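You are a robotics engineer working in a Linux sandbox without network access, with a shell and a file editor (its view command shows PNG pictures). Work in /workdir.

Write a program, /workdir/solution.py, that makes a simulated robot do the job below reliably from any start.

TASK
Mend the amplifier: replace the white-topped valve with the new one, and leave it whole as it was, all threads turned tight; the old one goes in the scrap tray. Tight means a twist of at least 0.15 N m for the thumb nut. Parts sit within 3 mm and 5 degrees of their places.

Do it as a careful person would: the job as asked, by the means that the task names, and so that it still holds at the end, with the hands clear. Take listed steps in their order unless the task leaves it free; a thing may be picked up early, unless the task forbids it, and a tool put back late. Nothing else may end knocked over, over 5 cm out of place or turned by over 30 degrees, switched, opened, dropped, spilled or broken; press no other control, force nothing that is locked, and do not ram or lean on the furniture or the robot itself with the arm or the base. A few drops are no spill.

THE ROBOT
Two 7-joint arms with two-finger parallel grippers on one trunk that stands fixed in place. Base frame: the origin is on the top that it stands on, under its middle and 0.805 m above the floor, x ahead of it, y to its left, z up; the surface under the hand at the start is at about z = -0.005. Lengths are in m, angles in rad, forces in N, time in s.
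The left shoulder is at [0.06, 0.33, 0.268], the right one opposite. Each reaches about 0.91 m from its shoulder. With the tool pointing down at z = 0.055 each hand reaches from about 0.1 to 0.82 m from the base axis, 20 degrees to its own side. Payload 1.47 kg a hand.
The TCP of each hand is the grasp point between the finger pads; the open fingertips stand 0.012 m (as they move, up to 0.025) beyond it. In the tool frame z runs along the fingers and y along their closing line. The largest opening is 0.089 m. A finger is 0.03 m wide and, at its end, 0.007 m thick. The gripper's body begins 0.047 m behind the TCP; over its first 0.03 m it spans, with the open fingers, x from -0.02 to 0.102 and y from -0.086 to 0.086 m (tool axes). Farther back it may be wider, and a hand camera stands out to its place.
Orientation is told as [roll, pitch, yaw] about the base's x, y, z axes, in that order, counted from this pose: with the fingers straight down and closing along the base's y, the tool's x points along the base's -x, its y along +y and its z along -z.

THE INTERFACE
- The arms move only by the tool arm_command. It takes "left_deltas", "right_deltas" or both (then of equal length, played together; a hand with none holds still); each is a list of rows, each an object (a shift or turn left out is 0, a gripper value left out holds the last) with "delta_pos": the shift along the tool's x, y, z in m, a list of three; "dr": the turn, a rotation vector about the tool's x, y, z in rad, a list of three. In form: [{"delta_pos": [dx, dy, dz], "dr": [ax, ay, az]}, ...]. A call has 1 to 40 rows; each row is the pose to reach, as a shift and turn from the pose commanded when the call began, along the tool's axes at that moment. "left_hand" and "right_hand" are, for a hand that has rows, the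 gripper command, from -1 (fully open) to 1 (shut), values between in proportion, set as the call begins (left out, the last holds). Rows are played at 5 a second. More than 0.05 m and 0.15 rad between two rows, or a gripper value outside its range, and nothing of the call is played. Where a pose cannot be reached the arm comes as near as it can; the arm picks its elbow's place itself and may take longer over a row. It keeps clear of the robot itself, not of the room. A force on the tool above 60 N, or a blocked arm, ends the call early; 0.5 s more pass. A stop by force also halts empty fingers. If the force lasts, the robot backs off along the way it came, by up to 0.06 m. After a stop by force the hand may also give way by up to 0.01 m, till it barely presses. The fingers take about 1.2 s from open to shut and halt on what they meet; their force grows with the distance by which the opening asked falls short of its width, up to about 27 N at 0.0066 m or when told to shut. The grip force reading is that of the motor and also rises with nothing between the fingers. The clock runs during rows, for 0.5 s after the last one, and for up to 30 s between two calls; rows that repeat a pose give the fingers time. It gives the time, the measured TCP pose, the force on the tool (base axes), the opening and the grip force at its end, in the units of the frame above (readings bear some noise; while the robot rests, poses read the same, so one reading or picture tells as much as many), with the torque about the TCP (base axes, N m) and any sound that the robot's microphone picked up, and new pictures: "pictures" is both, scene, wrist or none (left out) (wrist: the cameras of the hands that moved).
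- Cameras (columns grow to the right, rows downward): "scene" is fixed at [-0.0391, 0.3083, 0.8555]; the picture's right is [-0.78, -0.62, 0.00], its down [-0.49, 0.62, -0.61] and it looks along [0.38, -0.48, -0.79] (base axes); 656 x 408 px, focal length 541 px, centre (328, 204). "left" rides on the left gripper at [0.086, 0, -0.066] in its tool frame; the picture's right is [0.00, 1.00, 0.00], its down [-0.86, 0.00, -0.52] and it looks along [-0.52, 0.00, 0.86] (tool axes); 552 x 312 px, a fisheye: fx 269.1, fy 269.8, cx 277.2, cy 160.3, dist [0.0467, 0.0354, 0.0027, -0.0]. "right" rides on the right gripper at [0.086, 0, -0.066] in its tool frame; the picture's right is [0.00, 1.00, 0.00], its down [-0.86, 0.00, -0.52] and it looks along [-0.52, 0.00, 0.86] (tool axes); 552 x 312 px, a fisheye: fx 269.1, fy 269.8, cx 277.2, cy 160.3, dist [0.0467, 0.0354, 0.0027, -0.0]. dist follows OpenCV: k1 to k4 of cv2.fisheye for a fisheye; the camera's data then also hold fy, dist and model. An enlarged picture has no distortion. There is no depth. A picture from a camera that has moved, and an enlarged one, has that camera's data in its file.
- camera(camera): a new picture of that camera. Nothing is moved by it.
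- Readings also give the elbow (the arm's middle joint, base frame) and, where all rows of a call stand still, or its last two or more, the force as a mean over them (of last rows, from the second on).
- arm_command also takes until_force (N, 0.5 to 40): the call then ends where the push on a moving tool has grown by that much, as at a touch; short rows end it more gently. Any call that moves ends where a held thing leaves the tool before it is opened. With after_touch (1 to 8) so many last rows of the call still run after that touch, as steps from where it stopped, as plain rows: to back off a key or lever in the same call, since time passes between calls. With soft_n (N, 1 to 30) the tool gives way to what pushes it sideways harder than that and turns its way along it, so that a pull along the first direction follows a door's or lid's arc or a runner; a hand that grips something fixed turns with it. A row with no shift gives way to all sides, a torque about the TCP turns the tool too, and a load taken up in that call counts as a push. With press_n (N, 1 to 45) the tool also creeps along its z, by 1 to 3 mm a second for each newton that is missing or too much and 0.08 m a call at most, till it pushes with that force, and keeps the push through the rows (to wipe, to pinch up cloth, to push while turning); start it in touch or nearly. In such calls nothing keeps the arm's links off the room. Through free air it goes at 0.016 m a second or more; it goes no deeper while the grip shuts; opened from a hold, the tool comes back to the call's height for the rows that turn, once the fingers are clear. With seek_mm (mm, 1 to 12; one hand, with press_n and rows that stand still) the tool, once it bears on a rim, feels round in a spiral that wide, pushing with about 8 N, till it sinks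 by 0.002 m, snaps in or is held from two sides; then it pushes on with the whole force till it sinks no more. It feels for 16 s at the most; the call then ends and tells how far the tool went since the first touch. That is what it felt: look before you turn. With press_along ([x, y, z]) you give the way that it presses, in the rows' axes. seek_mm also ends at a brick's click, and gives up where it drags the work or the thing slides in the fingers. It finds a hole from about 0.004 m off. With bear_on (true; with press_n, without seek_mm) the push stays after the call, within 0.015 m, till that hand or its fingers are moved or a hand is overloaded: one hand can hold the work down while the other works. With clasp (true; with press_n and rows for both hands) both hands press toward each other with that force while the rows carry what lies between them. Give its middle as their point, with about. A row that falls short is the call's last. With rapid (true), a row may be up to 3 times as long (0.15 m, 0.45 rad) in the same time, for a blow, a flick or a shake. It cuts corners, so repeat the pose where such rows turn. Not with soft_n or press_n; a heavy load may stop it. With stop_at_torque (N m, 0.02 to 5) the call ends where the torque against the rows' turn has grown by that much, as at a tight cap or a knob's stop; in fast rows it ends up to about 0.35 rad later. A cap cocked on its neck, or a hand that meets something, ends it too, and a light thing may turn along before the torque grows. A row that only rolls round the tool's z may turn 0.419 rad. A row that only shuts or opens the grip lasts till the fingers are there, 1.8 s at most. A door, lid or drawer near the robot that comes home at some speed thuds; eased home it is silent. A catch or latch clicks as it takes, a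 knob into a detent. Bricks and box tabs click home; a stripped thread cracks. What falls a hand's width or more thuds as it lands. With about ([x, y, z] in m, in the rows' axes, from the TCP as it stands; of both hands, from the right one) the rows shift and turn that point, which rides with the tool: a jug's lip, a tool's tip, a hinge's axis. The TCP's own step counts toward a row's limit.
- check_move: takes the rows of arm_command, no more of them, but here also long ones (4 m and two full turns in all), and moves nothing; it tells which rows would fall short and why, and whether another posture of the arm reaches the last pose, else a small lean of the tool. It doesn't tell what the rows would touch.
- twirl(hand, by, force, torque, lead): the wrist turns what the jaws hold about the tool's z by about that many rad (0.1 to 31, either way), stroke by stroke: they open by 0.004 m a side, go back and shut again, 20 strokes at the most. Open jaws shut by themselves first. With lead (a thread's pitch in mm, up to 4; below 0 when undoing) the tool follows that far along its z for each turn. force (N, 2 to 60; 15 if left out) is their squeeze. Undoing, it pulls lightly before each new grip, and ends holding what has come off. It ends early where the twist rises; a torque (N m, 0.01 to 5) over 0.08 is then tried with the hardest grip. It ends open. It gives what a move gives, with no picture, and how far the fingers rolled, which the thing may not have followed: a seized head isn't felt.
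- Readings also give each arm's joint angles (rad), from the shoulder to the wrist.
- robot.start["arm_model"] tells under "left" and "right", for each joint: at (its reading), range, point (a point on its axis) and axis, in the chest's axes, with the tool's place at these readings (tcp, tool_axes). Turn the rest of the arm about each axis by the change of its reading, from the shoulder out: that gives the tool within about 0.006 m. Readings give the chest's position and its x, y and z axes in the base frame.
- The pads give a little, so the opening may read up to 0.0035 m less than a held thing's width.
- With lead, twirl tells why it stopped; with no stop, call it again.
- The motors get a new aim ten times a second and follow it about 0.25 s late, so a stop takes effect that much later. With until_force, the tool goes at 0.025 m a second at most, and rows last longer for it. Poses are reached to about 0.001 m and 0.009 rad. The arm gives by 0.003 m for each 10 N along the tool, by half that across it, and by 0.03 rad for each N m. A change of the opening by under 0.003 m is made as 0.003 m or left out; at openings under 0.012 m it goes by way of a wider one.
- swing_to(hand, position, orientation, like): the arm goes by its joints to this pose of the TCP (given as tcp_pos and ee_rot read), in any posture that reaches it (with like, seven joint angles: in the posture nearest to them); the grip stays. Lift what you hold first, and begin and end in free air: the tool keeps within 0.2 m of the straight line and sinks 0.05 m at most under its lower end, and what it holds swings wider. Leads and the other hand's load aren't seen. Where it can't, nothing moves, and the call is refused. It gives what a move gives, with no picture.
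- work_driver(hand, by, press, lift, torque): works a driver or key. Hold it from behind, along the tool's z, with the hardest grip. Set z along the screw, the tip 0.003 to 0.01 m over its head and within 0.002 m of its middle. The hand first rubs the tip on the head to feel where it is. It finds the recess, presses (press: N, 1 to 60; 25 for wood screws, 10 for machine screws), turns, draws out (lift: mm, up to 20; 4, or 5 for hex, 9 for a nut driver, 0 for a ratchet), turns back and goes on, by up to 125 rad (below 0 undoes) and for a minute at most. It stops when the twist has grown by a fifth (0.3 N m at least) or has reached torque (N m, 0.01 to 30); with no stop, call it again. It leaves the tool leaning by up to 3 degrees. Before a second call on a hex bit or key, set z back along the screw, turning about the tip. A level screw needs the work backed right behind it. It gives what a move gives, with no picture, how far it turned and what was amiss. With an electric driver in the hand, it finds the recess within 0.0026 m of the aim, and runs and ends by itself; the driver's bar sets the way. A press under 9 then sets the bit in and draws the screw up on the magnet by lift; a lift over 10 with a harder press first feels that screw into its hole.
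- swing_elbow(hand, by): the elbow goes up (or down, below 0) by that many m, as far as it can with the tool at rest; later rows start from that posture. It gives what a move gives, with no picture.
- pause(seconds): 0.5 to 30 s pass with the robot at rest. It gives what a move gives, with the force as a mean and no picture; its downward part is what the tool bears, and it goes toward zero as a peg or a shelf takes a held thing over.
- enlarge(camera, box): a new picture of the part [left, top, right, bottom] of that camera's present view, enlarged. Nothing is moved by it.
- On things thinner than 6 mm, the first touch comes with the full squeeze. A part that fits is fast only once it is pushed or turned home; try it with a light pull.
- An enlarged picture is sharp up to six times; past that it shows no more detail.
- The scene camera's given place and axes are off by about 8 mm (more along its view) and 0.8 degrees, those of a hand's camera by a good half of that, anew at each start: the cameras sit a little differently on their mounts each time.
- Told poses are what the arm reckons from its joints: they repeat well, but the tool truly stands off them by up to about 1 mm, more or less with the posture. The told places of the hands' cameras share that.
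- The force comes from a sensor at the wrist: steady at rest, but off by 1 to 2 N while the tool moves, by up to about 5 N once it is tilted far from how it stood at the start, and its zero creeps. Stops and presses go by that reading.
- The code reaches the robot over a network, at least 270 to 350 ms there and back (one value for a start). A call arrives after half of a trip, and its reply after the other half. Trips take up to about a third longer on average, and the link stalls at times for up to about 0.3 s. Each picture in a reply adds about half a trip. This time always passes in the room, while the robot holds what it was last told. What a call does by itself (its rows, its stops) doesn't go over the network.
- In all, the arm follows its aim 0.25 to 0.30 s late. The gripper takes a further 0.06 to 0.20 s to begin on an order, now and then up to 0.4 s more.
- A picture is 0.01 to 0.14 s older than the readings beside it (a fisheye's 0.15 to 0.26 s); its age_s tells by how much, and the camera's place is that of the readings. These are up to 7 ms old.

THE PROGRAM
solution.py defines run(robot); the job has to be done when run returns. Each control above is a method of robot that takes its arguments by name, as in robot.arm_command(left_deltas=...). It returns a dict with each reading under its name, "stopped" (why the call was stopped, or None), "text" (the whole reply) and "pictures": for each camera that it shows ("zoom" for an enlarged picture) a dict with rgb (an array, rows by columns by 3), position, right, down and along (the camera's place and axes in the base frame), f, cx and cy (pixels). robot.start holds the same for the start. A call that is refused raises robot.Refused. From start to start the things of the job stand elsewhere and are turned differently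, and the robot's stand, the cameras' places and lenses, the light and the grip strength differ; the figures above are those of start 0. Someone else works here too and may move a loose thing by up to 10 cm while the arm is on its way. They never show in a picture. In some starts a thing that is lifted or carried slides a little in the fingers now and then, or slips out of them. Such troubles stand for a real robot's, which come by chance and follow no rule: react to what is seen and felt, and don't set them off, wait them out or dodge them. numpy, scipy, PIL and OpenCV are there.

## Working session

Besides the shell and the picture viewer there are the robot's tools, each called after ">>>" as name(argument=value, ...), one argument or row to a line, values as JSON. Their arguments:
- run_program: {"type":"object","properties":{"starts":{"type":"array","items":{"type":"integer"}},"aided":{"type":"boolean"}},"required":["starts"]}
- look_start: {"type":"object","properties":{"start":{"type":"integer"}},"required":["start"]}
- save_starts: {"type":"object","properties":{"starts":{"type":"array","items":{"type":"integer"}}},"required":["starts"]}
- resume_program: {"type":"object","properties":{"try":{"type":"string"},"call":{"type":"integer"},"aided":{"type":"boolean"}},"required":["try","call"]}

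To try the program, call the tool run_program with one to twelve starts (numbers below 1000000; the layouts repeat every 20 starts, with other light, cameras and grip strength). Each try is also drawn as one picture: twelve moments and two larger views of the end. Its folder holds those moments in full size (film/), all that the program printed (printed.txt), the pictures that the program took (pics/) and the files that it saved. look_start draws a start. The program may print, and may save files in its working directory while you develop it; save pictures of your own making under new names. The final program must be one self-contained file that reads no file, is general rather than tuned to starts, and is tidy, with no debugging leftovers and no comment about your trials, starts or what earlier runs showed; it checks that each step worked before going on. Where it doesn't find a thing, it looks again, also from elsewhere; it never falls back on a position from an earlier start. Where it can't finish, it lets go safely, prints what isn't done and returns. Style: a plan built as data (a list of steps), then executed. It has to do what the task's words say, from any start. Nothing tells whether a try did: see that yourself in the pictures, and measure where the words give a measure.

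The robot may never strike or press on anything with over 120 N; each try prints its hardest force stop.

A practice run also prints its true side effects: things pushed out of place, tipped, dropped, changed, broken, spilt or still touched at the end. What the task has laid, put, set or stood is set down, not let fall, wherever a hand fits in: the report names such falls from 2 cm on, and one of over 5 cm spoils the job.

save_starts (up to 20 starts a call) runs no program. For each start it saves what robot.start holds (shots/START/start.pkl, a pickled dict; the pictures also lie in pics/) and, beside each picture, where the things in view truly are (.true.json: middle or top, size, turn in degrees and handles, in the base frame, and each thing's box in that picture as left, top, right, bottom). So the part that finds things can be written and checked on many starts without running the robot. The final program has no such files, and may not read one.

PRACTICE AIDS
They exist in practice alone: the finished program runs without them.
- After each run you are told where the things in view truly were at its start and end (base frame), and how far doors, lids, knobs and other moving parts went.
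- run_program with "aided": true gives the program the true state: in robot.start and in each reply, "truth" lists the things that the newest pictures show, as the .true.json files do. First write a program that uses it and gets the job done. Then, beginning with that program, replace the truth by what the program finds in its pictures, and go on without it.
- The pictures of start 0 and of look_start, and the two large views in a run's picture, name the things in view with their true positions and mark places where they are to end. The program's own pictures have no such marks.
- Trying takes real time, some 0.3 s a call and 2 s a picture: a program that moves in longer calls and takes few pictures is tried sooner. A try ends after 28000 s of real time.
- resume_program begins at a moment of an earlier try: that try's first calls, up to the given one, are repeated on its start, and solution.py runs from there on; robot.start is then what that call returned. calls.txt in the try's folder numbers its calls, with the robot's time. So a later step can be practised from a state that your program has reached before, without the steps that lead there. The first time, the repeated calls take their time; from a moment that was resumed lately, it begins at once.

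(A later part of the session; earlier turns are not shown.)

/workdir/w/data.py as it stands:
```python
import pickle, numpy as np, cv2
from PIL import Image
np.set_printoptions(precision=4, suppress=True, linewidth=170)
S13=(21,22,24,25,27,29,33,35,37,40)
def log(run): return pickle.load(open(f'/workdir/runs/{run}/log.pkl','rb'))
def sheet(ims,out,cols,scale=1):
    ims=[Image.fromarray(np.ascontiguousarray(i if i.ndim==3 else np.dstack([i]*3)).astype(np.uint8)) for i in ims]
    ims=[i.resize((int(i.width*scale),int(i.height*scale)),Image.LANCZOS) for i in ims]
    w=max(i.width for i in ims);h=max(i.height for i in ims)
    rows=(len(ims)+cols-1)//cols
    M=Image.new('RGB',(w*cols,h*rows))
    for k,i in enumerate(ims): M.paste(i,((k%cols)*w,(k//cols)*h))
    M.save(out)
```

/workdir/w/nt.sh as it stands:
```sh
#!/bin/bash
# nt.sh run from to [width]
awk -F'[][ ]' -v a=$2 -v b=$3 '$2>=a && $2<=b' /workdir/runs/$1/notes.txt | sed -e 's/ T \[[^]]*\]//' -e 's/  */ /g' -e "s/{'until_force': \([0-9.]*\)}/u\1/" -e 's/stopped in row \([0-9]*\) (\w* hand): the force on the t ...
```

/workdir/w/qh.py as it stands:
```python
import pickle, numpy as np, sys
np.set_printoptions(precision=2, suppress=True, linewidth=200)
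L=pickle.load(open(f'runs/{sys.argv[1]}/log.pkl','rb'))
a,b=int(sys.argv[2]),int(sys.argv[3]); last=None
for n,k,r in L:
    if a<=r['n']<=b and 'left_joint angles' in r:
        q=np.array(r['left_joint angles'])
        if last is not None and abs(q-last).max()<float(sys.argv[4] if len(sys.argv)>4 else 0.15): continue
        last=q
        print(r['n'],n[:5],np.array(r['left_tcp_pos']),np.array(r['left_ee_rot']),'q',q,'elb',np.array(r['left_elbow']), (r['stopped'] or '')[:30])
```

```bash
cd /workdir && grep -E '^\[(239|242) ' runs/032_start204/notes.txt | cut -c150-900; python3 w/qh.py 032_start204 200 242 | head -40; cat w/p1_base.py w/p2_parts.py
```

```text
2 -1.2  0.   2.4] {'until_force': 3} ['stopped in row 30 (left hand): the arm was blocked; the commanded pose is now the measured one']
 2.2 -1.3  0.8  1.8]  ['left hand out of reach, approached as far as the arm can: row 5 (row 5: the arm would meet the other arm; short by 0.025 m and 0.0 rad)']

202 arm_c [ 0.28 -0.    0.27] [0.   0.   1.26] q [ 0.76 -0.26  0.2   2.18  0.06  1.22 -0.95] elb [0.03 0.34 0.56] 
206 arm_c [0.33 0.15 0.2 ] [0.   0.   1.46] q [ 0.59 -0.47  0.01  2.57  0.    1.05 -1.08] elb [-0.01  0.38  0.55] 
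209 arm_c [0.31 0.14 0.15] [ 0.   -0.49  0.14] q [ 0.72 -0.65  0.1   2.94 -0.57  0.64 -1.76] elb [-0.05  0.42  0.53] 
219 arm_c [0.31 0.14 0.1 ] [-0.   -0.49  0.14] q [ 0.58 -0.47  0.2   2.98 -0.76  0.42 -1.57] elb [-0.02  0.37  0.55] 
229 arm_c [0.31 0.14 0.23] [ 0.01 -0.49  0.14] q [ 0.81 -0.8   0.07  2.79 -0.46  0.93 -1.9 ] elb [-0.06  0.45  0.51] 
235 arm_c [ 0.3  -0.15  0.16] [0.   0.87 2.79] q [-0.49 -0.78  1.73  2.4   0.01  0.13  1.13] elb [-0.1   0.18  0.47] 
236 arm_c [ 0.3  -0.15  0.1 ] [0.   0.87 2.79] q [-0.68 -0.82  1.88  2.37 -0.53  0.02  1.69] elb [-0.08  0.15  0.46] 
239 arm_c [ 0.3  -0.15  0.04] [0.   0.87 2.79] q [-0.85 -0.87  2.01  2.23 -1.19  0.03  2.36] elb [-0.06  0.12  0.44] stopped in row 30 (left hand):
241 arm_c [ 0.3  -0.15  0.08] [0.   0.87 2.79] q [-0.83 -0.7   1.99  2.27 -1.16  0.13  2.21] elb [-0.04  0.15  0.48] 
242 arm_c [ 0.3  -0.15  0.25] [0.   0.87 2.79] q [-0.47  0.1   1.81  2.23 -1.28  0.82  1.84] elb [0.1  0.29 0.56] 
"""Mends the valve amplifier.

The left hand does the work and is guided by its own camera, which it first calibrates on a
thumb nut. The right hand holds the amplifier down while the old valve is pulled.

Poses are 4x4 matrices in the base frame. The amplifier's frame lies on the mat under the middle
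of the cage, with x towards its back, y along the studs to the left and z up.
"""
from contextlib import suppress
from dataclasses import dataclass
from functools import partial
from itertools import product

import cv2
import numpy as np
from numpy.linalg import inv, norm
from scipy.interpolate import interp1d
from scipy.optimize import least_squares
from scipy.spatial.transform import Rotation


class Setback(Exception):
    """A step did not go as meant."""


def require(holds, complaint):
    if not holds:
        raise Setback(complaint)


# ---------------------------------------------------------------------------------- geometry

QUARTER = np.pi / 2
FLIP = np.diag([-1.0, 1.0, -1.0, 1.0])      # the tool pointing down, at yaw 0


def shift(x=0.0, y=0.0, z=0.0):
    pose = np.eye(4)
    pose[:3, 3] = x, y, z
    return pose


def turn(x=0.0, y=0.0, z=0.0):
    pose = np.eye(4)
    pose[:3, :3] = Rotation.from_rotvec([x, y, z]).as_matrix()
    return pose


def nudge(six):
    return shift(*six[:3]) @ turn(*six[3:])


def origin(pose):
    return pose[:3, 3]


def rotvec(pose):
    return Rotation.from_matrix(pose[:3, :3]).as_rotvec()


def heading(pose):
    """The turn of a roughly upright frame about the vertical."""
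    return np.arctan2(pose[1, 0] - pose[0, 1], pose[0, 0] + pose[1, 1])


def apply(pose, points):
    return np.asarray(points) @ pose[:3, :3].T + origin(pose)


def unit(vectors):
    return vectors / norm(vectors, axis=-1, keepdims=True)


def wrap(angle):
    return (angle + np.pi) % (2 * np.pi) - np.pi


def spread(extent, step):
    """Values from -extent over 0 to extent, at most a step apart."""
    return np.linspace(-extent, extent, 2 * int(np.ceil(extent / step)) + 1)


def at_height(pose, z):
    return shift(z=z - pose[2, 3]) @ pose


def level(pose, z):
    """The upright pose with the same place and heading, at that height."""
    return shift(*origin(pose)[:2], z) @ turn(z=heading(pose))


# An outline is an array of edge points, each row a position and the edge's direction there.

def arc(radius, y=0.0, z=0.0, count=40, first=0.0, last=2 * np.pi):
    angle = first + (last - first) * (np.arange(count) + 0.5) / count
    cos, sin, zero = np.cos(angle), np.sin(angle), np.zeros(count)
    return np.stack([radius * cos, y + radius * sin, z + zero, -sin, cos, zero], 1)


def line(start, end, count=20):
    return np.c_[np.linspace(start, end, count), np.tile(unit(np.subtract(end, start)), (count, 1))]


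def oblong(half_x, half_y, corner=0.005):
    return np.vstack(
        [line((x, corner - half_y, 0), (x, half_y - corner, 0), 50) for x in (-half_x, half_x)]
        + [line((corner - half_x, y, 0), (half_x - corner, y, 0)) for y in (-half_y, half_y)])


def lathe(profile, marks, lens, spacing):
    """The outline of a thing that is round about z, as a lens at that place sees it.

    The profile lists (z, radius) upwards; at the heights in marks an edge runs round it.
    """
    facing, spans, pieces = np.arctan2(lens[1], lens[0]), [], []
    for (z0, r0), (z1, r1) in zip(profile, profile[1:]):
        grazing = (r0 + (r1 - r0) / (z1 - z0) * (lens[2] - z0)) / (norm(lens[:2]) + 1e-9)
        spans.append(np.arccos(np.clip(grazing, -1, 1)))
        for angle in (facing - spans[-1], facing + spans[-1]) if abs(grazing) < 1 else ():
            ends = [(r * np.cos(angle), r * np.sin(angle), z) for z, r in ((z0, r0), (z1, r1))]
            pieces.append(line(*ends, int(np.hypot(z1 - z0, r1 - r0) * np.sin(spans[-1]) / spacing)))
    for (z, radius), below, above in zip(profile[1:], spans, spans[1:]):
        first, last = 0 if z in marks else min(below, above), max(below, above)
        pieces += [arc(radius, 0, z, int(radius * (last - first) / spacing),
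                       facing + side * first, facing + side * last) for side in (-1, 1)]
    return np.vstack(pieces)


# ----------------------------------------------------------------------- the parts' measures

STUD_Y = 0.082                              # the studs stand this far to either side
SOCKETS_Y = (-0.044, 0.0, 0.044)
CHASSIS_TOP, SOCKET_TOP, BAR_TOP, CAGE_TOP, STUD_TOP, NUT_TOP = (
    0.043, 0.051, 0.119, 0.134, 0.145, 0.147)
LEVELS = (0, CHASSIS_TOP, 0.095, CAGE_TOP)  # of what a loose thing may come to lie on
CLEAR = 0.17                                # over the mat, for all that passes over the amplifier
MAT_Z, MAT_BACK, MAT_LEFT, BENCH = 0.004, 0.114, 0.36, -0.009
TRAY_FLOOR, TRAY_RIM = 0.004, 0.025
STAND = (-0.035, -0.195, 0.02)              # the top of a wooden ring on the mat
PITCH = 0.001

# A valve's frame is in its middle, with y towards its top.
VALVE_RADIUS, PIN_LENGTH, FOOT, BAND, DOME = 0.0105, 0.007, -0.03, (-0.018, -0.011), 0.012
VALVE_PROFILE = [(-0.029, 0.0104), (BAND[0], 0.0105), (BAND[1], 0.0105), (DOME, 0.0104),
                 (0.021, 0.0103), (0.026, 0.0068), (0.0285, 0.0018), (0.033, 0.0012)]
STUD_PROFILE = [(-0.008, 0.003), (-0.001, 0.003), (0.0, 0.002), (1e-6, 0.0)]

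# What the hand has to keep off, as (x, y, half x, half y, top, rounding) in the amplifier's frame.
FIXTURES = [
    (0.03, 0, 0.07, 0.125, CHASSIS_TOP, 0),
    (0.072, -0.074, 0.017, 0.027, 0.091, 0), (0.072, -0.074, 0.026, 0.018, 0.082, 0),  # transformers
    (0.072, 0.066, 0.017, 0.036, 0.108, 0), (0.072, 0.066, 0.026, 0.026, 0.098, 0),
    (0.072, -0.006, 0, 0, 0.1, 0.0145),                                                # capacitor
    *((0, y, 0, 0, STUD_TOP, 0.005) for y in (-STUD_Y, STUD_Y)),
    *((0, y, 0, 0, 0.112, VALVE_RADIUS) for y in SOCKETS_Y),
    (*STAND[:2], 0, 0, STAND[2], 0.02),
    (0.425, 0, 0.2, 1, 1, 0), (0.39, 0, 0.2, 1, 0.11, 0)]           # the shelf and what stands under it
TRAY_WALLS = ([(x, 0, 0.002, 0.048, 0, 0) for x in (-0.053, 0.053)]
              + [(0, y, 0.053, 0.002, 0, 0) for y in (-0.048, 0.048)])


def stud_edges(lens):
    return lathe(STUD_PROFILE, [0.0], lens, 0.0003)


def valve_edges(lens):
    lying = turn(x=-QUARTER)
    outline = lathe(VALVE_PROFILE, [*BAND, DOME], apply(inv(lying), lens), 0.001)
    return np.c_[apply(lying, outline[:, :3]), apply(lying, outline[:, 3:])]


def plate_edges(half_x, half_y, radius, z=0.0):
    """A plate with a circle at each stud."""
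    return np.vstack([oblong(half_x, half_y), arc(radius, STUD_Y, z), arc(radius, -STUD_Y, z)])


@dataclass(eq=False)
class Shape:
    """What a thing looks like, and how it is looked for."""
    edges: object                           # its outline, or what gives that for a lens' place
    half: tuple                             # of its extent in x and y
    twist: float                            # how far it turns either way until it looks the same
    hint: float                             # the share of its outline that is worth a closer look
    proof: float                            # the share that has to be seen from close by
    cell: float = 0.0005                    # the grain at which it is matched
    reds: tuple = ()                        # (point, how much red there speaks for it) pairs
    hold: float = 0.0                       # the y at which it is best held

    def outline(self, view, pose):
        return self.edges(origin(inv(pose) @ view.camera)) if callable(self.edges) else self.edges


NUT = Shape(np.vstack([arc(0.012, count=60), arc(0.0032)]), (0.012, 0.012), 0, 0.6, 0.7, 0.0003)
UPTURNED_NUT = Shape(np.vstack([arc(0.012, z=-0.004), arc(0.006, count=60), arc(0.0032, count=20)]),
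                     NUT.half, 0, 0.6, 0.6, 0.0003, hold=-0.0093)
NUTS = [UPTURNED_NUT, NUT]
STUD = Shape(stud_edges, (0.005, 0.005), 0, 0.5, 0.5, 0.0002)
CAGE = Shape(plate_edges(0.027, 0.097, 0.0039), (0.027, 0.097), QUARTER, 0.45, 0.5)
BAR = Shape(plate_edges(0.011, 0.09, 0.0035), (0.011, 0.09), QUARTER, 0.5, 0.68)
VALVE = Shape(valve_edges, (VALVE_RADIUS, 0.036), np.pi, 0.48, 0.68, reds=(
    ((0, np.mean(BAND), VALVE_RADIUS), 0.3), ((0, 0.002, 0.007), -0.15), ((0, -0.027, 0.005), -0.15)))
TRAY = Shape(oblong(0.055, 0.05, 0.012), (0.055, 0.05), QUARTER, 0.45, 0.45)
CLOSED_TOP = Shape(plate_edges(0.027, 0.097, 0.012, NUT_TOP - CAGE_TOP), (0.027, 0.097), 0.5, 0.4, 0.4)


@dataclass(eq=False)
class Part:
    """A loose thing. Its frame is in the middle of its top, unless it is a valve."""
    name: str
    shape: Shape
    height: float                           # of its frame over what it lies on
    grip: float = 0.0                       # of the TCP over its top
    seat: np.ndarray = None                 # where it belongs, in the amplifier's frame
    parking: np.ndarray = None              # where it waits, likewise
    via: np.ndarray = None                  # where it passes between the two
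    lying: np.ndarray = None                # where it was last known to be, while it is off
    lost: bool = False
    breadth: float = None                   # as seen from above, while it may lie on any side

    @property
    def width(self):
        return 2 * self.shape.half[0]

    @property
    def rough(self):
        return self.breadth is not None

    @property
    def blocks(self):
        top = VALVE_RADIUS if self.shape is VALVE else 0
        return TRAY_WALLS if self.shape is TRAY else [(0, 0, *self.shape.half, top, 0)]

    @property
    def footprint(self):
        """What it covers where it lies, as rows of x, y, z and a radius."""
        half_x, half_y = self.shape.half
        return np.array([(0, y, -self.height, half_x) for y in spread(half_y - half_x / 2, half_x)])


def list_parts():
    crosswise, ready = turn(z=QUARTER), shift(0.02, 0.26)
    over_left_stud = shift(0, STUD_Y, CLEAR + 0.013)
    return {part.name: part for part in (
        Part('left nut', NUT, 0.013, 0.015, seat=shift(0, STUD_Y, NUT_TOP),
             parking=shift(0.09, 0.26), via=over_left_stud),
        Part('right nut', NUT, 0.013, 0.015, seat=shift(0, -STUD_Y, NUT_TOP),
             parking=shift(0.09, 0.22), via=over_left_stud),
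        Part('cage', CAGE, 0.091, -0.003, seat=shift(z=CAGE_TOP),
             parking=shift(-0.01, 0.57) @ crosswise, via=shift(z=CLEAR + 0.091)),
        Part('bar', BAR, 0.008, 0.018, seat=shift(z=BAR_TOP),
             parking=shift(0.02, 0.34) @ crosswise, via=shift(z=CLEAR + 0.008) @ turn(z=0.8)),
        Part('old valve', VALVE, VALVE_RADIUS, parking=ready),
        Part('new valve', VALVE, VALVE_RADIUS, parking=ready),
        Part('scrap tray', TRAY, TRAY_RIM))}
```

```bash
cd /workdir && ls runs/032_start204 | head -20; ls runs/032_start204/film
```

```text
calls.txt
film
film.png
log.pkl
notes.txt
ov_0007_001.jpg
ov_0008_002.jpg
ov_0010_003.jpg
ov_0012_004.jpg
ov_0014_005.jpg
ov_0016_006.jpg
ov_0018_007.jpg
ov_0019_008.jpg
ov_0031_009.jpg
ov_0032_010.jpg
ov_0034_011.jpg
ov_0076_012.jpg
ov_0084_013.jpg
ov_0085_014.jpg
ov_0087_015.jpg
00_0s.png
01_31s.png
02_55s.png
03_86s.png
04_110s.png
05_142s.png
06_184s.png
07_231s.png
08_292s.png
09_383s.png
10_473s.png
11_570s.png
```

View /workdir/runs/032_start204/film.png

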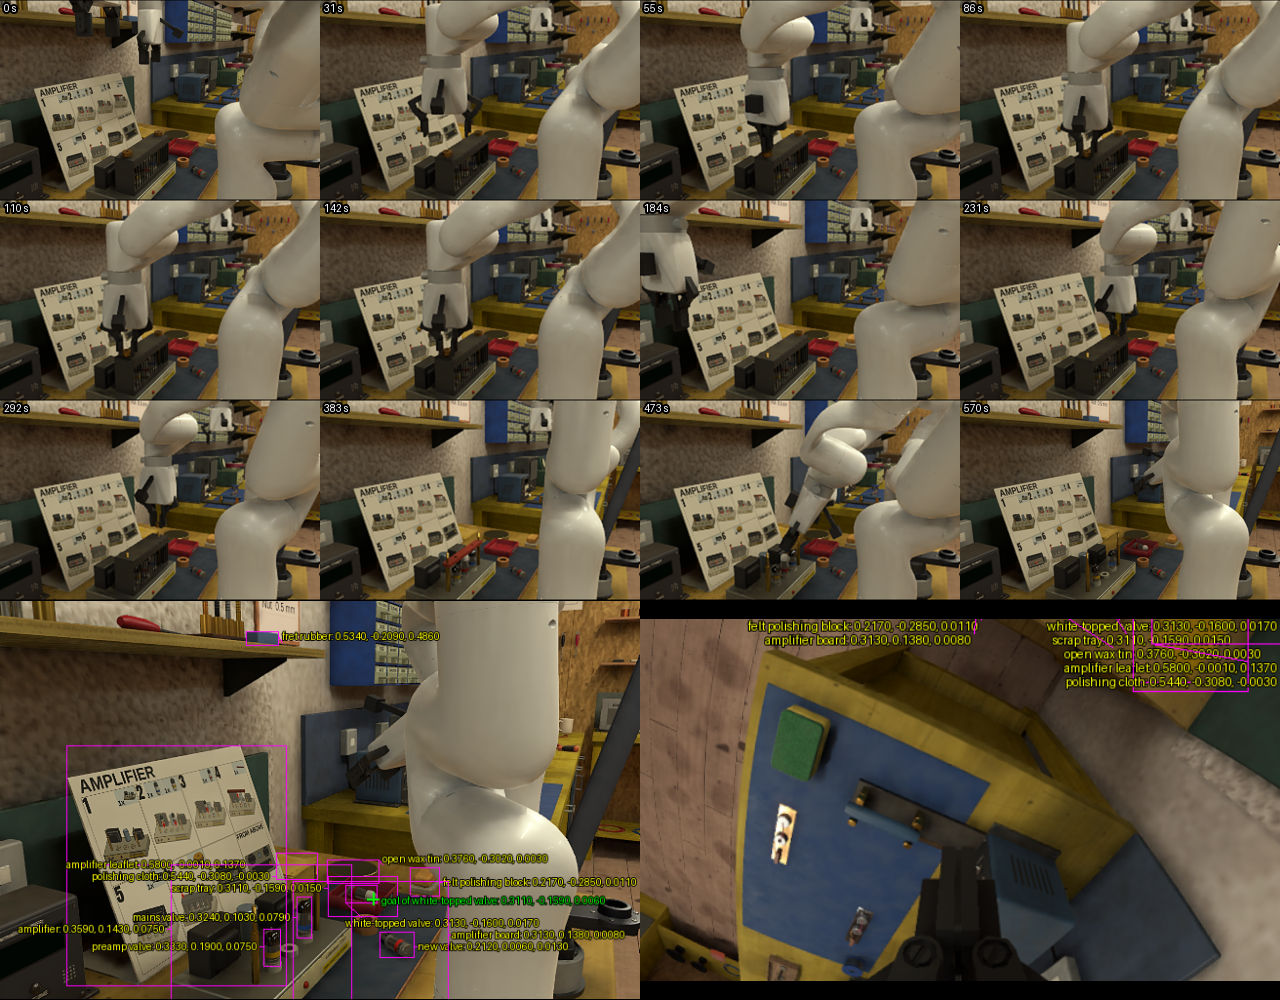

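```bash
cd /workdir && cat w/dev.py | head -150; cat w/off.py | head -80
```

```text
# ======== development harness
import pickle, time, traceback, base64
np.set_printoptions(precision=4, suppress=True, linewidth=200)
_N = [0]; _LOG = []; _OUT = open(OUTDIR + 'notes.txt', 'w'); _CLOCK = [0]
def note(*a):
    print(f'[{_N[0]} {_CLOCK[0]}]', *[round(float(x), 4) if isinstance(x, (float, np.floating)) else x for x in a], file=_OUT, flush=True)
def track(arm, goal, manner):
    known = ('clock', 'left_', 'right_', 'chest', 'left joints allow', 'right joints allow', 'stops so far')
    extra = [l[:230] for l in arm.text.split('\n') if not l.startswith(known)]
    note('   .', arm.side[0], origin(arm.tool), 'e', ((origin(arm.tool) - origin(goal)) * 1000).round(1), (rotvec(arm.tool @ inv(goal)) * 1000).round(), 'w', arm.width, 'F', arm.force, 'T', arm.torque,
         'q', np.round(_LOG[-1][2].get(arm.side + '_joint angles'), 1), {k: v for k, v in manner.items() if 'hand' not in k} or '', extra or '')
_OV = [0]
def overlay(sights, pose):
    for view, outline in sights:
        im = np.clip(255 * (view.rgb / 255) ** 0.7, 0, 255).astype(np.uint8)[..., ::-1].copy()
        for u in view.project(apply(pose, outline[:, :3])):
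            if np.abs(u).max() < 2000: cv2.circle(im, tuple(np.round(u).astype(int).tolist()), 1, (0, 255, 0), -1)
        _OV[0] += 1
        cv2.putText(im, f'{_N[0]}', (5, 25), 0, 0.8, (0, 255, 255), 2)
        cv2.imwrite(OUTDIR + f'ov_{_N[0]:04d}_{_OV[0]:03d}.jpg', im)
def _state(job):
    d = {k: v for k, v in vars(job).items() if k not in ('robot', 'arm', 'helper', 'eye', 'parts', 'load')}
    return dict(job=d, parts={n: p.lying for n, p in job.parts.items()}, flags={n: (p.lost, p.breadth) for n, p in job.parts.items()}, eye=(job.eye.error, job.eye.sag), aims=(job.arm.aim, job.helper.aim), call=_N[0], start=_START[0])
_STATES = {}; _START = [None]; _GO = [RESUME is None]
def checkpoint(job, number, aim):
    if not _GO[0]:
        if aim != RESUME[0]: return False
        _GO[0] = True; s = pickle.loads(base64.b64decode(RESUME[1]))
        vars(job).update(s['job']); job.eye.error, job.eye.sag = s['eye']; job.arm.aim, job.helper.aim = s['aims']
        for n, p in s['parts'].items(): job.parts[n].lying = p
        for n, p in s.get('flags', {}).items(): job.parts[n].lost, job.parts[n].breadth = p
        if s.get('lost'):
            job.arm.aim = job.arm.tool; p = job.parts[s['lost']]; p.lying, p.lost = job.arm.tool @ inv(ACROSS), True; job.recover()
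    if number in SKIP: return False
    _STATES[aim] = pickle.loads(pickle.dumps(_state(job))); pickle.dump(_STATES, open(OUTDIR + 'states.pkl', 'wb'))
    note('=====', aim)
    if STOP and aim in STOP: raise SystemExit
    return True
class _Rec:
    def __init__(s, robot):
        s._r = robot; s._t = time.time() + BUDGET; s.start = dict(robot.start); s.Refused = robot.Refused
        if RESUME:
            old = pickle.loads(base64.b64decode(RESUME[1])); _N[0] = old['call']; _START[0] = old['start']
            s.start['arm_model'] = old['start']['arm_model']; s.start.setdefault('chest position', old['start']['chest position'])
            s.start['pictures'] = {'left': dict(old['start']['lens'], rgb=np.zeros((312, 552, 3)))}
            if 'left_tcp_pos' not in s.start: s.start.update({k: v for k, v in s.pause(seconds=0.5).items() if k != 'pictures'})
        else:
            _START[0] = {'arm_model': s.start['arm_model'], 'chest position': s.start['chest position'], 'lens': {k: v for k, v in s.start['pictures']['left'].items() if k != 'rgb'}}
        _LOG.append(('start', {}, s._slim(s.start)))
    def _slim(s, r):
        r = dict(r); r['pictures'] = {c: {k: v for k, v in p.items() if k != 'rgb'} for c, p in (r.get('pictures') or {}).items()}; r['n'] = _N[0]; return r
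    def __getattr__(s, name):
        def call(**kw):
            if _N[0] > 2500 or time.time() > s._t: raise SystemError('budget')
            r = getattr(s._r, name)(**kw); _N[0] += 1; _CLOCK[0] = r.get('clock', _CLOCK[0])
            _LOG.append((name, {k: v for k, v in kw.items() if 'deltas' not in k}, s._slim(r)))
            return r
        return call
_run = run
def run(robot):
    global RESUME
    t = time.time()
    if RESUME: RESUME = RESUME[min(RESUME, key=lambda c: abs(c - robot.start['clock']))]
    try: _run(_Rec(robot))
    except SystemExit: pass
    except Exception: print(traceback.format_exc()[-900:]); note(traceback.format_exc())
    pickle.dump(_LOG, open(OUTDIR + 'log.pkl', 'wb')); print('calls', _N[0], 'clock', _CLOCK[0], 'wall', round(time.time() - t), 'cpu', round(time.process_time()))

# ---- test drops: DROP = {part name: [which carried travel]}, LEAVE: do not recover
_travel = Job.travel; _DROPPED = {}
class _Left(Exception): pass
def _report(job, name):
    r = job.eye.robot.camera(camera='left')
    key = {'cage': 'valve cage', 'bar': 'keeper', 'old valve': 'white', 'new valve': 'new valve'}.get(name, 'nut')
    for t in r.get('truth') or []:
        if key in t['name']: note('DROP', name, 'amp frame', apply(inv(job.amp), t['centre']).round(3), t.get('yaw'), 'tilt', t.get('tilt'), t.get('foot_top_z'))
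def _dropping(job, pose, width=None):
    part = job.load
    if part and apart(pose, job.arm.aim) > 0.05:
        _DROPPED[part.name] = _DROPPED.get(part.name, 0) + 1
        seed = int(abs(job.eye.error[0]) * 1e9) % 100003 + SALT
        plan = DROP[seed % len(DROP)] if DROP else {}
        if plan.get(part.name) == _DROPPED[part.name]:
            rng = np.random.default_rng(seed + len(part.name))
            height = job.free_z(job.arm.aim, pose)
            up, over = [shift(z=max(0, height - end[2, 3])) @ end for end in (job.arm.aim, pose)]
            path = job.arm.route([up, over], 0.01, 0.05); share = rng.uniform(*SHARE); share = share if apart(pose, job.amp) > 0.12 else 1 - share
            job.arm.play(path[:1 + int(share * len(path))]); job.arm.grip(WIDEST); job.eye.robot.pause(seconds=2)
            note('DROP', part.name, 'share', share, 'at', origin(inv(job.amp) @ job.arm.tool).round(3))
            here = job.arm.aim; job.arm.lift(0.07); _report(job, part.name)
            if LEAVE: raise _Left
            job.arm.move(shift(z=0.03) @ here); job.arm.grip(0)
            raise Setback('test drop')
    _travel(job, pose, width)
Job.travel = _dropping
_attempt = attempt
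def attempt(robot, aim, *actions):
    try: return _attempt(robot, aim, *actions)
    except _Left:
        job = actions[-1].args[0]; job.load.lying = job.amp @ job.load.parking; job.load = None; job.take_stock = lambda: None
        return True
"""offline access to a run: M = module, views by call number"""
import sys,os,pickle,types,numpy as np,cv2
sys.path.insert(0,'/workdir/w')
from data import sheet
import build
from PIL import Image
os.makedirs('/tmp/o',exist_ok=True); os.system('rm -f /tmp/o/*')
M=types.ModuleType('M'); sys.modules['M']=M; exec(compile(build.dev(outdir='/tmp/o/'),'dev','exec'),M.__dict__)
globals().update({k:v for k,v in vars(M).items() if not k.startswith('__')})
class Run:
    def __init__(s,name):
        s.name=name; s.dir=f'/workdir/runs/{name}/'; s.log=pickle.load(open(s.dir+'log.pkl','rb')); s.states=pickle.load(open(s.dir+'states.pkl','rb'))
        s.by={r['n']:(n,k,r) for n,k,r in s.log}; s.n0=s.log[0][2]['n']
        last=list(s.states.values())[-1]; s.eye=Eye.__new__(Eye); s.eye.error,s.eye.sag=last['eye']; s.amp=last['job']['amp']
        s.zooms=[r['n'] for n,k,r in s.log if n=='enlarge']
        s.files=dict(zip(s.zooms,sorted([f for f in os.listdir(s.dir+'pics') if f.endswith('zoom.png')],key=lambda f:int(f.split('_')[0]))[-len(s.zooms):]))
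    def view(s,n):
        M._N[0]=n
        return View(s.eye,dict(s.by[n][2]['pictures']['zoom'],rgb=np.array(Image.open(s.dir+'pics/'+s.files[n]).convert('RGB'))))
    def step(s,aim):
        ks=list(s.states); a=s.states[aim]['call']; i=ks.index(aim); b=s.states[ks[i+1]]['call'] if i+1<len(ks) else 1e9
        return [n for n in s.zooms if a<n<=b]
    def truth(s,n,name): return [t for t in s.by[n][2].get('truth') or [] if name in t['name']]
def bright(im): return np.clip(255*(np.asarray(im,float)/255)**0.65,0,255).astype(np.uint8)
def grid(view,plane,half,cell,every):
    im,cov=view.flatten(plane,(np.array(half)/cell).astype(int),cell); im=bright(im*cov[...,None]); h,w=im.shape[:2]; k=every/cell; o=im.copy()
    for i in range(-int(w/2/k),int(w/2/k)+1): cv2.line(o,(int(w//2+i*k),0),(int(w//2+i*k),h),(0,255,0) if i%5 else (255,255,0),1)
    for i in range(-int(h/2/k),int(h/2/k)+1): cv2.line(o,(0,int(h//2+i*k)),(w,int(h//2+i*k)),(0,255,0) if i%5 else (255,255,0),1)
    return (0.75*im+0.25*o).astype(np.uint8)
def ovs(d='/tmp/o/',sel=None):
    return [cv2.imread(d+f)[...,::-1] for f in sorted(os.listdir(d)) if f.startswith('ov_') and (sel is None or sel(int(f[3:7])))]
```

```bash
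cd /workdir && for r in runs/032_*; do echo $r; grep SETBACK $r/notes.txt | head -4 | cut -c1-150; done
```

```text
runs/032_start187
[325 711.0] SETBACK put the bar on the bar caught
[345 753.9] SETBACK put the bar on the bar is not where it was
runs/032_start190
[206 476.4] SETBACK take the bar off the bar slipped out
[448 971.3] SETBACK put the cage on what was held slipped out
runs/032_start200
runs/032_start201
runs/032_start202
[317 690.6] SETBACK plug the new valve in the socket was not felt
runs/032_start203
[359 768.0] SETBACK put the cage on what was held slipped out
runs/032_start204
[242 544.0] SETBACK put the old valve in the scrap tray the left arm could not reach
[246 549.2] SETBACK put the old valve in the scrap tray the left arm could not reach
[250 554.3] SETBACK put the old valve in the scrap tray the left arm could not reach
[254 559.5] SETBACK put the old valve in the scrap tray the left arm could not reach
runs/032_start205
[78 184.9] SETBACK undo the left nut what was held slipped out
runs/032_start206
runs/032_start217
```

```bash
cd /workdir && bash w/nt.sh 032_start187 308 362 190 | head -70
```

```text
[308 678.2] . l [0.3117 0.4401 0.1435] e [-0.2 0.3 -0.2] [-2. -2. 2.] w 0.0561 F [ 0. -0.1 0.3] q [-0.1 -0.6 -0.3 2.8 -0.2 0.9 -0.1] 
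[309 681.9] . l [0.3114 0.4394 0.0753] e [-0.5 -0.4 -0.3] [-2. -2. 1.] w 0.0561 F [-0.1 -0.1 0.5] q [-0.1 -0.4 -0.4 2.9 -0.3 0.6 -0.1] u6 
[311 683.3] see (0.011, 0.09) 1.0 [ 0.95 -0.23 -0.33] [-0. 0. 1.] [0.3121 0.4407 0.0123]
[312 686.1] . l [0.312 0.441 0.065] e [-0.1 0.3 -0.3] [-2. -2. 2.] w 0.0561 F [-0.2 0.1 0.2] q [-0.1 -0.4 -0.4 2.9 -0.3 0.6 -0.1] 
[313 687.9] . l [0.312 0.4409 0.065 ] e [-0.1 0.2 -0.3] [-2. -3. 1.] w 0.036 F [-0.2 -0.2 0.3] q [-0.1 -0.4 -0.4 2.9 -0.3 0.6 -0.1] 
[314 690.3] . l [0.3119 0.4404 0.0343] e [-0.2 -0.3 -0. ] [-2. -2. 1.] w 0.036 F [0. 0.1 0.5] q [-0.1 -0.2 -0.4 2.9 -0.2 0.4 -0.2] u5 
[315 692.0] . l [0.3122 0.4407 0.0296] e [ 0.1 -0. -0.7] [-2. -2. 2.] w 0.036 F [-0.4 0. -0.1] q [-0. -0.2 -0.4 2.9 -0.2 0.4 -0.2] u3 
[316 693.2] . l [0.3123 0.4407 0.0297] e [ 0.2 -0. -0.6] [ 0. -3. 1.] w 0.036 F [-0.1 0. 0.1] q [-0. -0.2 -0.4 2.9 -0.2 0.4 -0.2] 
[317 694.7] . l [0.3124 0.4407 0.03 ] e [ 0.3 -0. -0.3] [-2. -3. 2.] w 0.0221 F [-0.1 0.1 0.4] q [-0. -0.2 -0.4 2.9 -0.2 0.4 -0.2] 
[318 696.6] . l [0.3118 0.4404 0.0548] e [-0.3 -0.3 -0.5] [ 0. -3. 2.] w 0.0221 F [-0.1 0.1 -0.8] q [-0.1 -0.3 -0.4 2.9 -0.2 0.5 -0.1] u12 
[319 700.5] . l [0.3234 0.1004 0.2007] e [-0.3 -0.2 0.3] [-3. -1. 1.] w 0.0221 F [-0.4 0.1 -0.9] q [ 0.5 -0.4 0.2 2.5 0.1 1. -0. ] 
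[320 703.4] . l [0.324 0.1002 0.2001] e [ 0.3 -0.4 -0.3] [ 0. -2. -1.] w 0.0221 F [-0.1 -0.1 -0.9] q [ 0.6 -0.4 0.1 2.5 0. 1. -0.8] 
[321 703.4] see (0.011, 0.09) 0.5402 [-1.04 -9.08 10.83] [-10. 1. -4.] [0.3238 0.0911 0.1929]
[323 703.4] held bar [-1.17 -9.07 11.49] [-19. 1. -6.]
[324 708.9] . l [0.3239 0.1091 0.1889] e [-0. -0.5 -0.2] [-1. -4. 3.] w 0.0221 F [-0.1 0. -0.8] q [ 0.6 -0.4 0.1 2.5 0. 1. -0.8] 
[325 711.0] . l [0.3244 0.1087 0.1738] e [ 0.5 -0.9 5.7] [-1. -4. 1.] w 0.0221 F [-0.2 0.1 -0.9] q [ 0.6 -0.4 0.1 2.6 0. 0.9 -0.8] u4 ["STOP 5"]
[325 711.0] SETBACK put the bar on the bar caught
[327 714.5] . l [0.3243 0.1094 0.1986] e [-0.1 0.7 -0.3] [-0. 0. 2.] w 0.0221 F [-0.2 -0.2 -1.1] q [ 0.6 -0.4 0.1 2.5 0. 1. -0.8] u11.1 
[329 715.8] check every row is in reach
[329 715.8] chose 0.006 [ 0.2677 0.4283 0.0191 -0.3305 -0.0009 0.0195]
[330 720.8] . l [0.3041 0.4419 0.1443] e [0.5 0.6 0.6] [ 4. 2. -0.] w 0.0221 F [ 0. 0. -1.] q [-0.2 -0.6 -0.3 2.8 -0.2 1. -0.2] 
[331 725.5] . l [0.3038 0.4413 0.0496] e [ 0.2 -0. 0.5] [ 4. 4. -0.] w 0.0221 F [-0.2 -0.1 -0.7] q [-0.2 -0.3 -0.3 2.9 -0.2 0.5 -0.2] u6 
[333 726.8] see (0.011, 0.09) 0.442 [ 1.04 -2.12 -3.34] [60. -0. 8.] [0.315 0.4424 0.0399]
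[334 732.1] . l [0.3042 0.4416 0.0446] e [0.6 0.3 0.5] [ 4. 2. -0.] w 0.0221 F [-0.3 0.4 -0.9] q [-0.1 -0.3 -0.3 2.9 -0.2 0.5 -0.2] 
[335 734.8] . l [0.3036 0.4414 0.031 ] e [ 0. 0.1 26.9] [ 4. 2. -0.] w 0.0221 F [-0.4 -0.3 -0.1] q [-0.1 -0.2 -0.3 2.9 -0.2 0.4 -0.2] u3 ["STOP 9"]
[336 736.2] . l [0.3044 0.4418 0.0311] e [0.8 0.4 0.1] [-0. -0. -0.] w 0.0357 F [-0.3 0. -0.1] q [-0.1 -0.2 -0.3 2.9 -0.2 0.4 -0.2] 
[337 737.7] . l [0.3041 0.4417 0.0714] e [0.5 0.3 0.4] [0. 0. 0.] w 0.0357 F [-0.4 -0.1 -0.2] q [-0.2 -0.4 -0.3 2.9 -0.2 0.6 -0.2] 
[338 742.4] . l [0.3235 0.1011 0.2058] e [-0.2 0.5 1.4] [-1. 7. -4.] w 0.0887 F [-0.2 0.4 -0.1] q [ 0.6 -0.4 0.1 2.5 0. 1. -0.8] 
[339 742.4] see (0.005, 0.005) 0.8396 [ 0.05 -0.41 -0. ] [-0. 0. -0.] [0.3163 0.1819 0.1494]
[340 742.4] see (0.005, 0.005) 0.9352 [ 0.04 0.05 -0. ] [-0. -0. 0.] [0.3312 0.019 0.1494]
[340 742.4] amp [0.3237 0.1004 0.1494] 0.0913 0.0044 span 0.1635
[341 742.4] check every row is in reach
[341 742.4] chose 0.0121 [ 0.2759 0.4138 0.0304 -0.3225 0. 0. ]
[342 748.8] . l [0.3128 0.4414 0.1436] e [ 0.2 0.4 -0.1] [-5. 4. -3.] w 0.0558 F [-0.4 0.2 -0.4] q [-0.2 -0.6 -0.3 2.8 -0.2 0.9 -0.2] 
[343 752.5] . l [0.3126 0.4412 0.0753] e [ 0. 0.2 -0.1] [-5. 4. -4.] w 0.0558 F [ 0. 0. -0.3] q [-0.2 -0.4 -0.3 2.9 -0.2 0.6 -0.2] u6 
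[345 753.9] see (0.011, 0.09) 0.3139 [ 2.42 -7.23 3.08] [-0. -0. 30.] [0.3196 0.4441 0.0155]
[345 753.9] SETBACK put the bar on the bar is not where it was
[347 758.2] . l [0.3127 0.4413 0.0756] e [0.1 0.3 0.2] [-3. 4. -4.] w 0.0656 F [ 0. 0. -0.2] q [-0.2 -0.4 -0.3 2.9 -0.2 0.6 -0.2] 
[348 764.0] . l [0.3133 0.4417 0.1988] e [0.7 0.7 0.3] [-3. 4. -4.] w 0.0656 F [-0.4 -0.1 -0.3] q [-0.2 -0.7 -0.2 2.7 -0.2 1.1 -0.2] u11.8 
[350 770.1] . l [0.3234 0.1004 0.2037] e [-0.3 -0.3 -0.7] [ 0. -5. 3.] w 0.0887 F [-0.2 0.3 0. ] q [ 0.6 -0.4 0.1 2.5 0. 1. -0.8] 
[351 770.1] see (0.011, 0.09) 0.2431 [ 4.32 2.52 -2.6 ] [ -0. 0. -42.] [0.3278 0.1036 0.1208]
[352 774.4] . l [0.2846 0.4708 0.2751] e [-0.1 0.2 0.7] [ 3. -1. 5.] w 0.0887 F [-0.2 0. -0.1] q [-0.1 -0.8 -0.4 2.5 -0.3 1.4 -0.6] 
[354 776.6] . l [0.2709 0.4897 0.2744] e [-0.2 -0.6 -0. ] [ 4. -1. 1.] w 0.0887 F [-0.1 0.1 -0.1] q [-0.1 -0.8 -0.4 2.5 -0.3 1.4 -0.6] 
[356 779.1] . l [0.2335 0.53 0.2751] e [-0.2 -0.3 0.7] [4. 2. 2.] w 0.0887 F [-0.2 0. -0.2] q [-0.2 -0.9 -0.4 2.5 -0.3 1.4 -0.5] 
[358 781.6] . l [0.2921 0.4575 0.2748] e [-0.2 -0.3 0.4] [-2. 1. 5.] w 0.0887 F [-0.3 0.1 -0.5] q [-0. -0.8 -0.3 2.5 -0.2 1.4 -0.6] 
[360 784.0] . l [0.3077 0.4243 0.2748] e [ 0.2 -0.4 0.4] [2. 1. 2.] w 0.0887 F [-0.2 0.2 -0.2] q [ 0. -0.8 -0.3 2.5 -0.2 1.4 -0.7] 
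[362 786.9] . l [0.2254 0.5369 0.2742] e [-0.1 -0.2 -0.2] [ 3. -5. 3.] w 0.0887 F [ 0.1 0.2 -0.4] q [-0.3 -0.9 -0.5 2.5 -0.4 1.4 -0.5] 
```

```bash
cd /workdir && bash w/nt.sh 032_start202 303 325 190 | head -30;  grep -E 'seek|held new' runs/032_start202/notes.txt | cut -c1-150
```

```text
[303 662.4] . l [0.3249 0.3682 0.0297] e [ 0. -0.1 -0.1] [ 1. 1. -2.] w 0.0344 F [2. 0. 1.4] q [ 1.2 -1. -2. 2.5 -0.1 1. -2.2] 
[304 664.1] . l [0.325 0.3682 0.0296] e [ 0.1 -0.1 -0.2] [ 1. 1. -2.] w 0.0204 F [ 2.1 -0.1 1.3] q [ 1.2 -1. -2. 2.5 -0.1 1. -2.2] 
[305 666.0] . l [0.3243 0.368 0.0549] e [-0.6 -0.3 0.1] [ 1. 1. -2.] w 0.0204 F [1.9 0.2 1.1] q [ 1.1 -0.9 -2. 2.5 -0.1 1.1 -2.2] u12 
[306 672.6] . l [0.2838 0.1189 0.1662] e [-0.6 0.5 0.5] [-8. -0. 2.] w 0.0204 F [-1.3 0.9 1.5] q [ 0.7 -0.7 0.3 2.9 -0.4 0.8 -1.6] 
[307 675.3] . l [0.2839 0.1187 0.1246] e [-0.5 0.3 0.7] [-6. 0. -4.] w 0.0204 F [-1.2 1.1 1.2] q [ 0.7 -0.5 0.3 2.9 -0.5 0.6 -1.5] u6 
[309 676.7] see (0.0105, 0.036) 0.6737 [ 0.11 -0.27 -0.54] [-9. -0. -6.] [0.2998 0.1221 0.1085]
[309 676.7] held new valve [-0.06 -0.32 -0.48] [-9. -0. -5.]
[310 678.8] . l [0.283 0.1184 0.113 ] e [-0.8 0.1 0.9] [-3. -2. -6.] w 0.0204 F [-1.3 0.9 1.5] q [ 0.6 -0.5 0.4 2.9 -0.5 0.5 -1.5] 
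[311 680.0] . l [0.2839 0.1191 0.1131] e [-0.4 0.9 1. ] [-5. -4. 2.] w 0.0204 F [-1.3 0.8 1.5] q [ 0.6 -0.5 0.4 2.9 -0.5 0.5 -1.5] 
[312 681.3] . l [0.2837 0.1177 0.113 ] e [-0.5 -0.1 0.9] [-2. -3. -2.] w 0.0204 F [-1.1 0.7 1.8] q [ 0.6 -0.5 0.4 2.9 -0.5 0.6 -1.5] 
[313 682.6] . l [0.2839 0.1176 0.1131] e [-0.3 -0.5 1. ] [-2. -3. -3.] w 0.0204 F [-1.3 0.7 1.6] q [ 0.6 -0.5 0.4 2.9 -0.5 0.6 -1.5] 
[314 683.9] . l [0.2837 0.1191 0.1128] e [-0.5 0.6 0.7] [-1. -3. -2.] w 0.0204 F [-1.2 0.6 1.7] q [ 0.6 -0.5 0.4 2.9 -0.5 0.5 -1.5] 
[315 685.2] . l [0.2839 0.1176 0.1127] e [-0.3 -0.5 0.6] [-0. -4. -3.] w 0.0204 F [-1.3 0.7 1.3] q [ 0.6 -0.5 0.4 2.9 -0.5 0.5 -1.5] 
[316 686.5] . l [0.2839 0.1177 0.1127] e [-0.3 -0.8 0.6] [ 0. -4. -4.] w 0.0204 F [-1.3 0.7 1.3] q [ 0.6 -0.5 0.4 2.9 -0.5 0.5 -1.5] 
[317 690.6] . l [0.284 0.1183 0.1056] e [-0.2 -0.2 1.5] [-5. 1. -2.] w 0.0204 F [-0.4 1.5 3.6] q [ 0.6 -0.5 0.4 2.9 -0.6 0.5 -1.5] u3 
[317 690.6] SETBACK plug the new valve in the socket was not felt
[319 697.6] . l [0.2838 0.1189 0.2209] e [-0.4 0.4 1.5] [-7. 2. -3.] w 0.0204 F [-1. 0.9 1.4] q [ 0.8 -0.8 0.2 2.8 -0.4 0.9 -1.7] u15.7 
[321 699.0] check every row is in reach
[321 699.0] chose 0.0045 [ 0.2688 0.1398 0.0307 -1.7311 -1.0731 0.0221]
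[322 705.2] . l [0.325 0.3672 0.1664] e [-1. -0.3 0.4] [1. 1. 0.] w 0.0204 F [ 2.3 -0.1 1.4] q [ 0.8 -0.8 -1.5 2.5 0.1 1.3 -2.1] 
[323 710.5] . l [0.3258 0.3675 0.0605] e [-0.2 0. -0.2] [0. 2. 1.] w 0.0204 F [2. 0.2 1.4] q [ 1.1 -0.9 -1.9 2.5 -0. 1.1 -2.2] u6 
[325 711.9] see (0.0105, 0.036) 0.7268 [-0. 0.52 0.14] [10. 0. 4.] [0.3254 0.3518 0.0446]
[325 711.9] held new valve [0.02 0.13 0.31] [8. 0. 4.]
[309 676.7] held new valve [-0.06 -0.32 -0.48] [-9. -0. -5.]
[325 711.9] held new valve [0.02 0.13 0.31] [8. 0. 4.]
[349 762.5] held new valve [-0.08  0.2  -0.32] [-3.  0. -4.]
[356 775.0]    . l [0.284  0.1179 0.1009] e [-0.1 -0.4 -7.4] [ 6. -8.  0.] w 0.0204 F [-1.   0.7  2.5] T [-0.16 -0.09 -0.1 ] q [ 0.6 -0.4  0.4  2.9 -0
[356 775.0] seek 7.4
```

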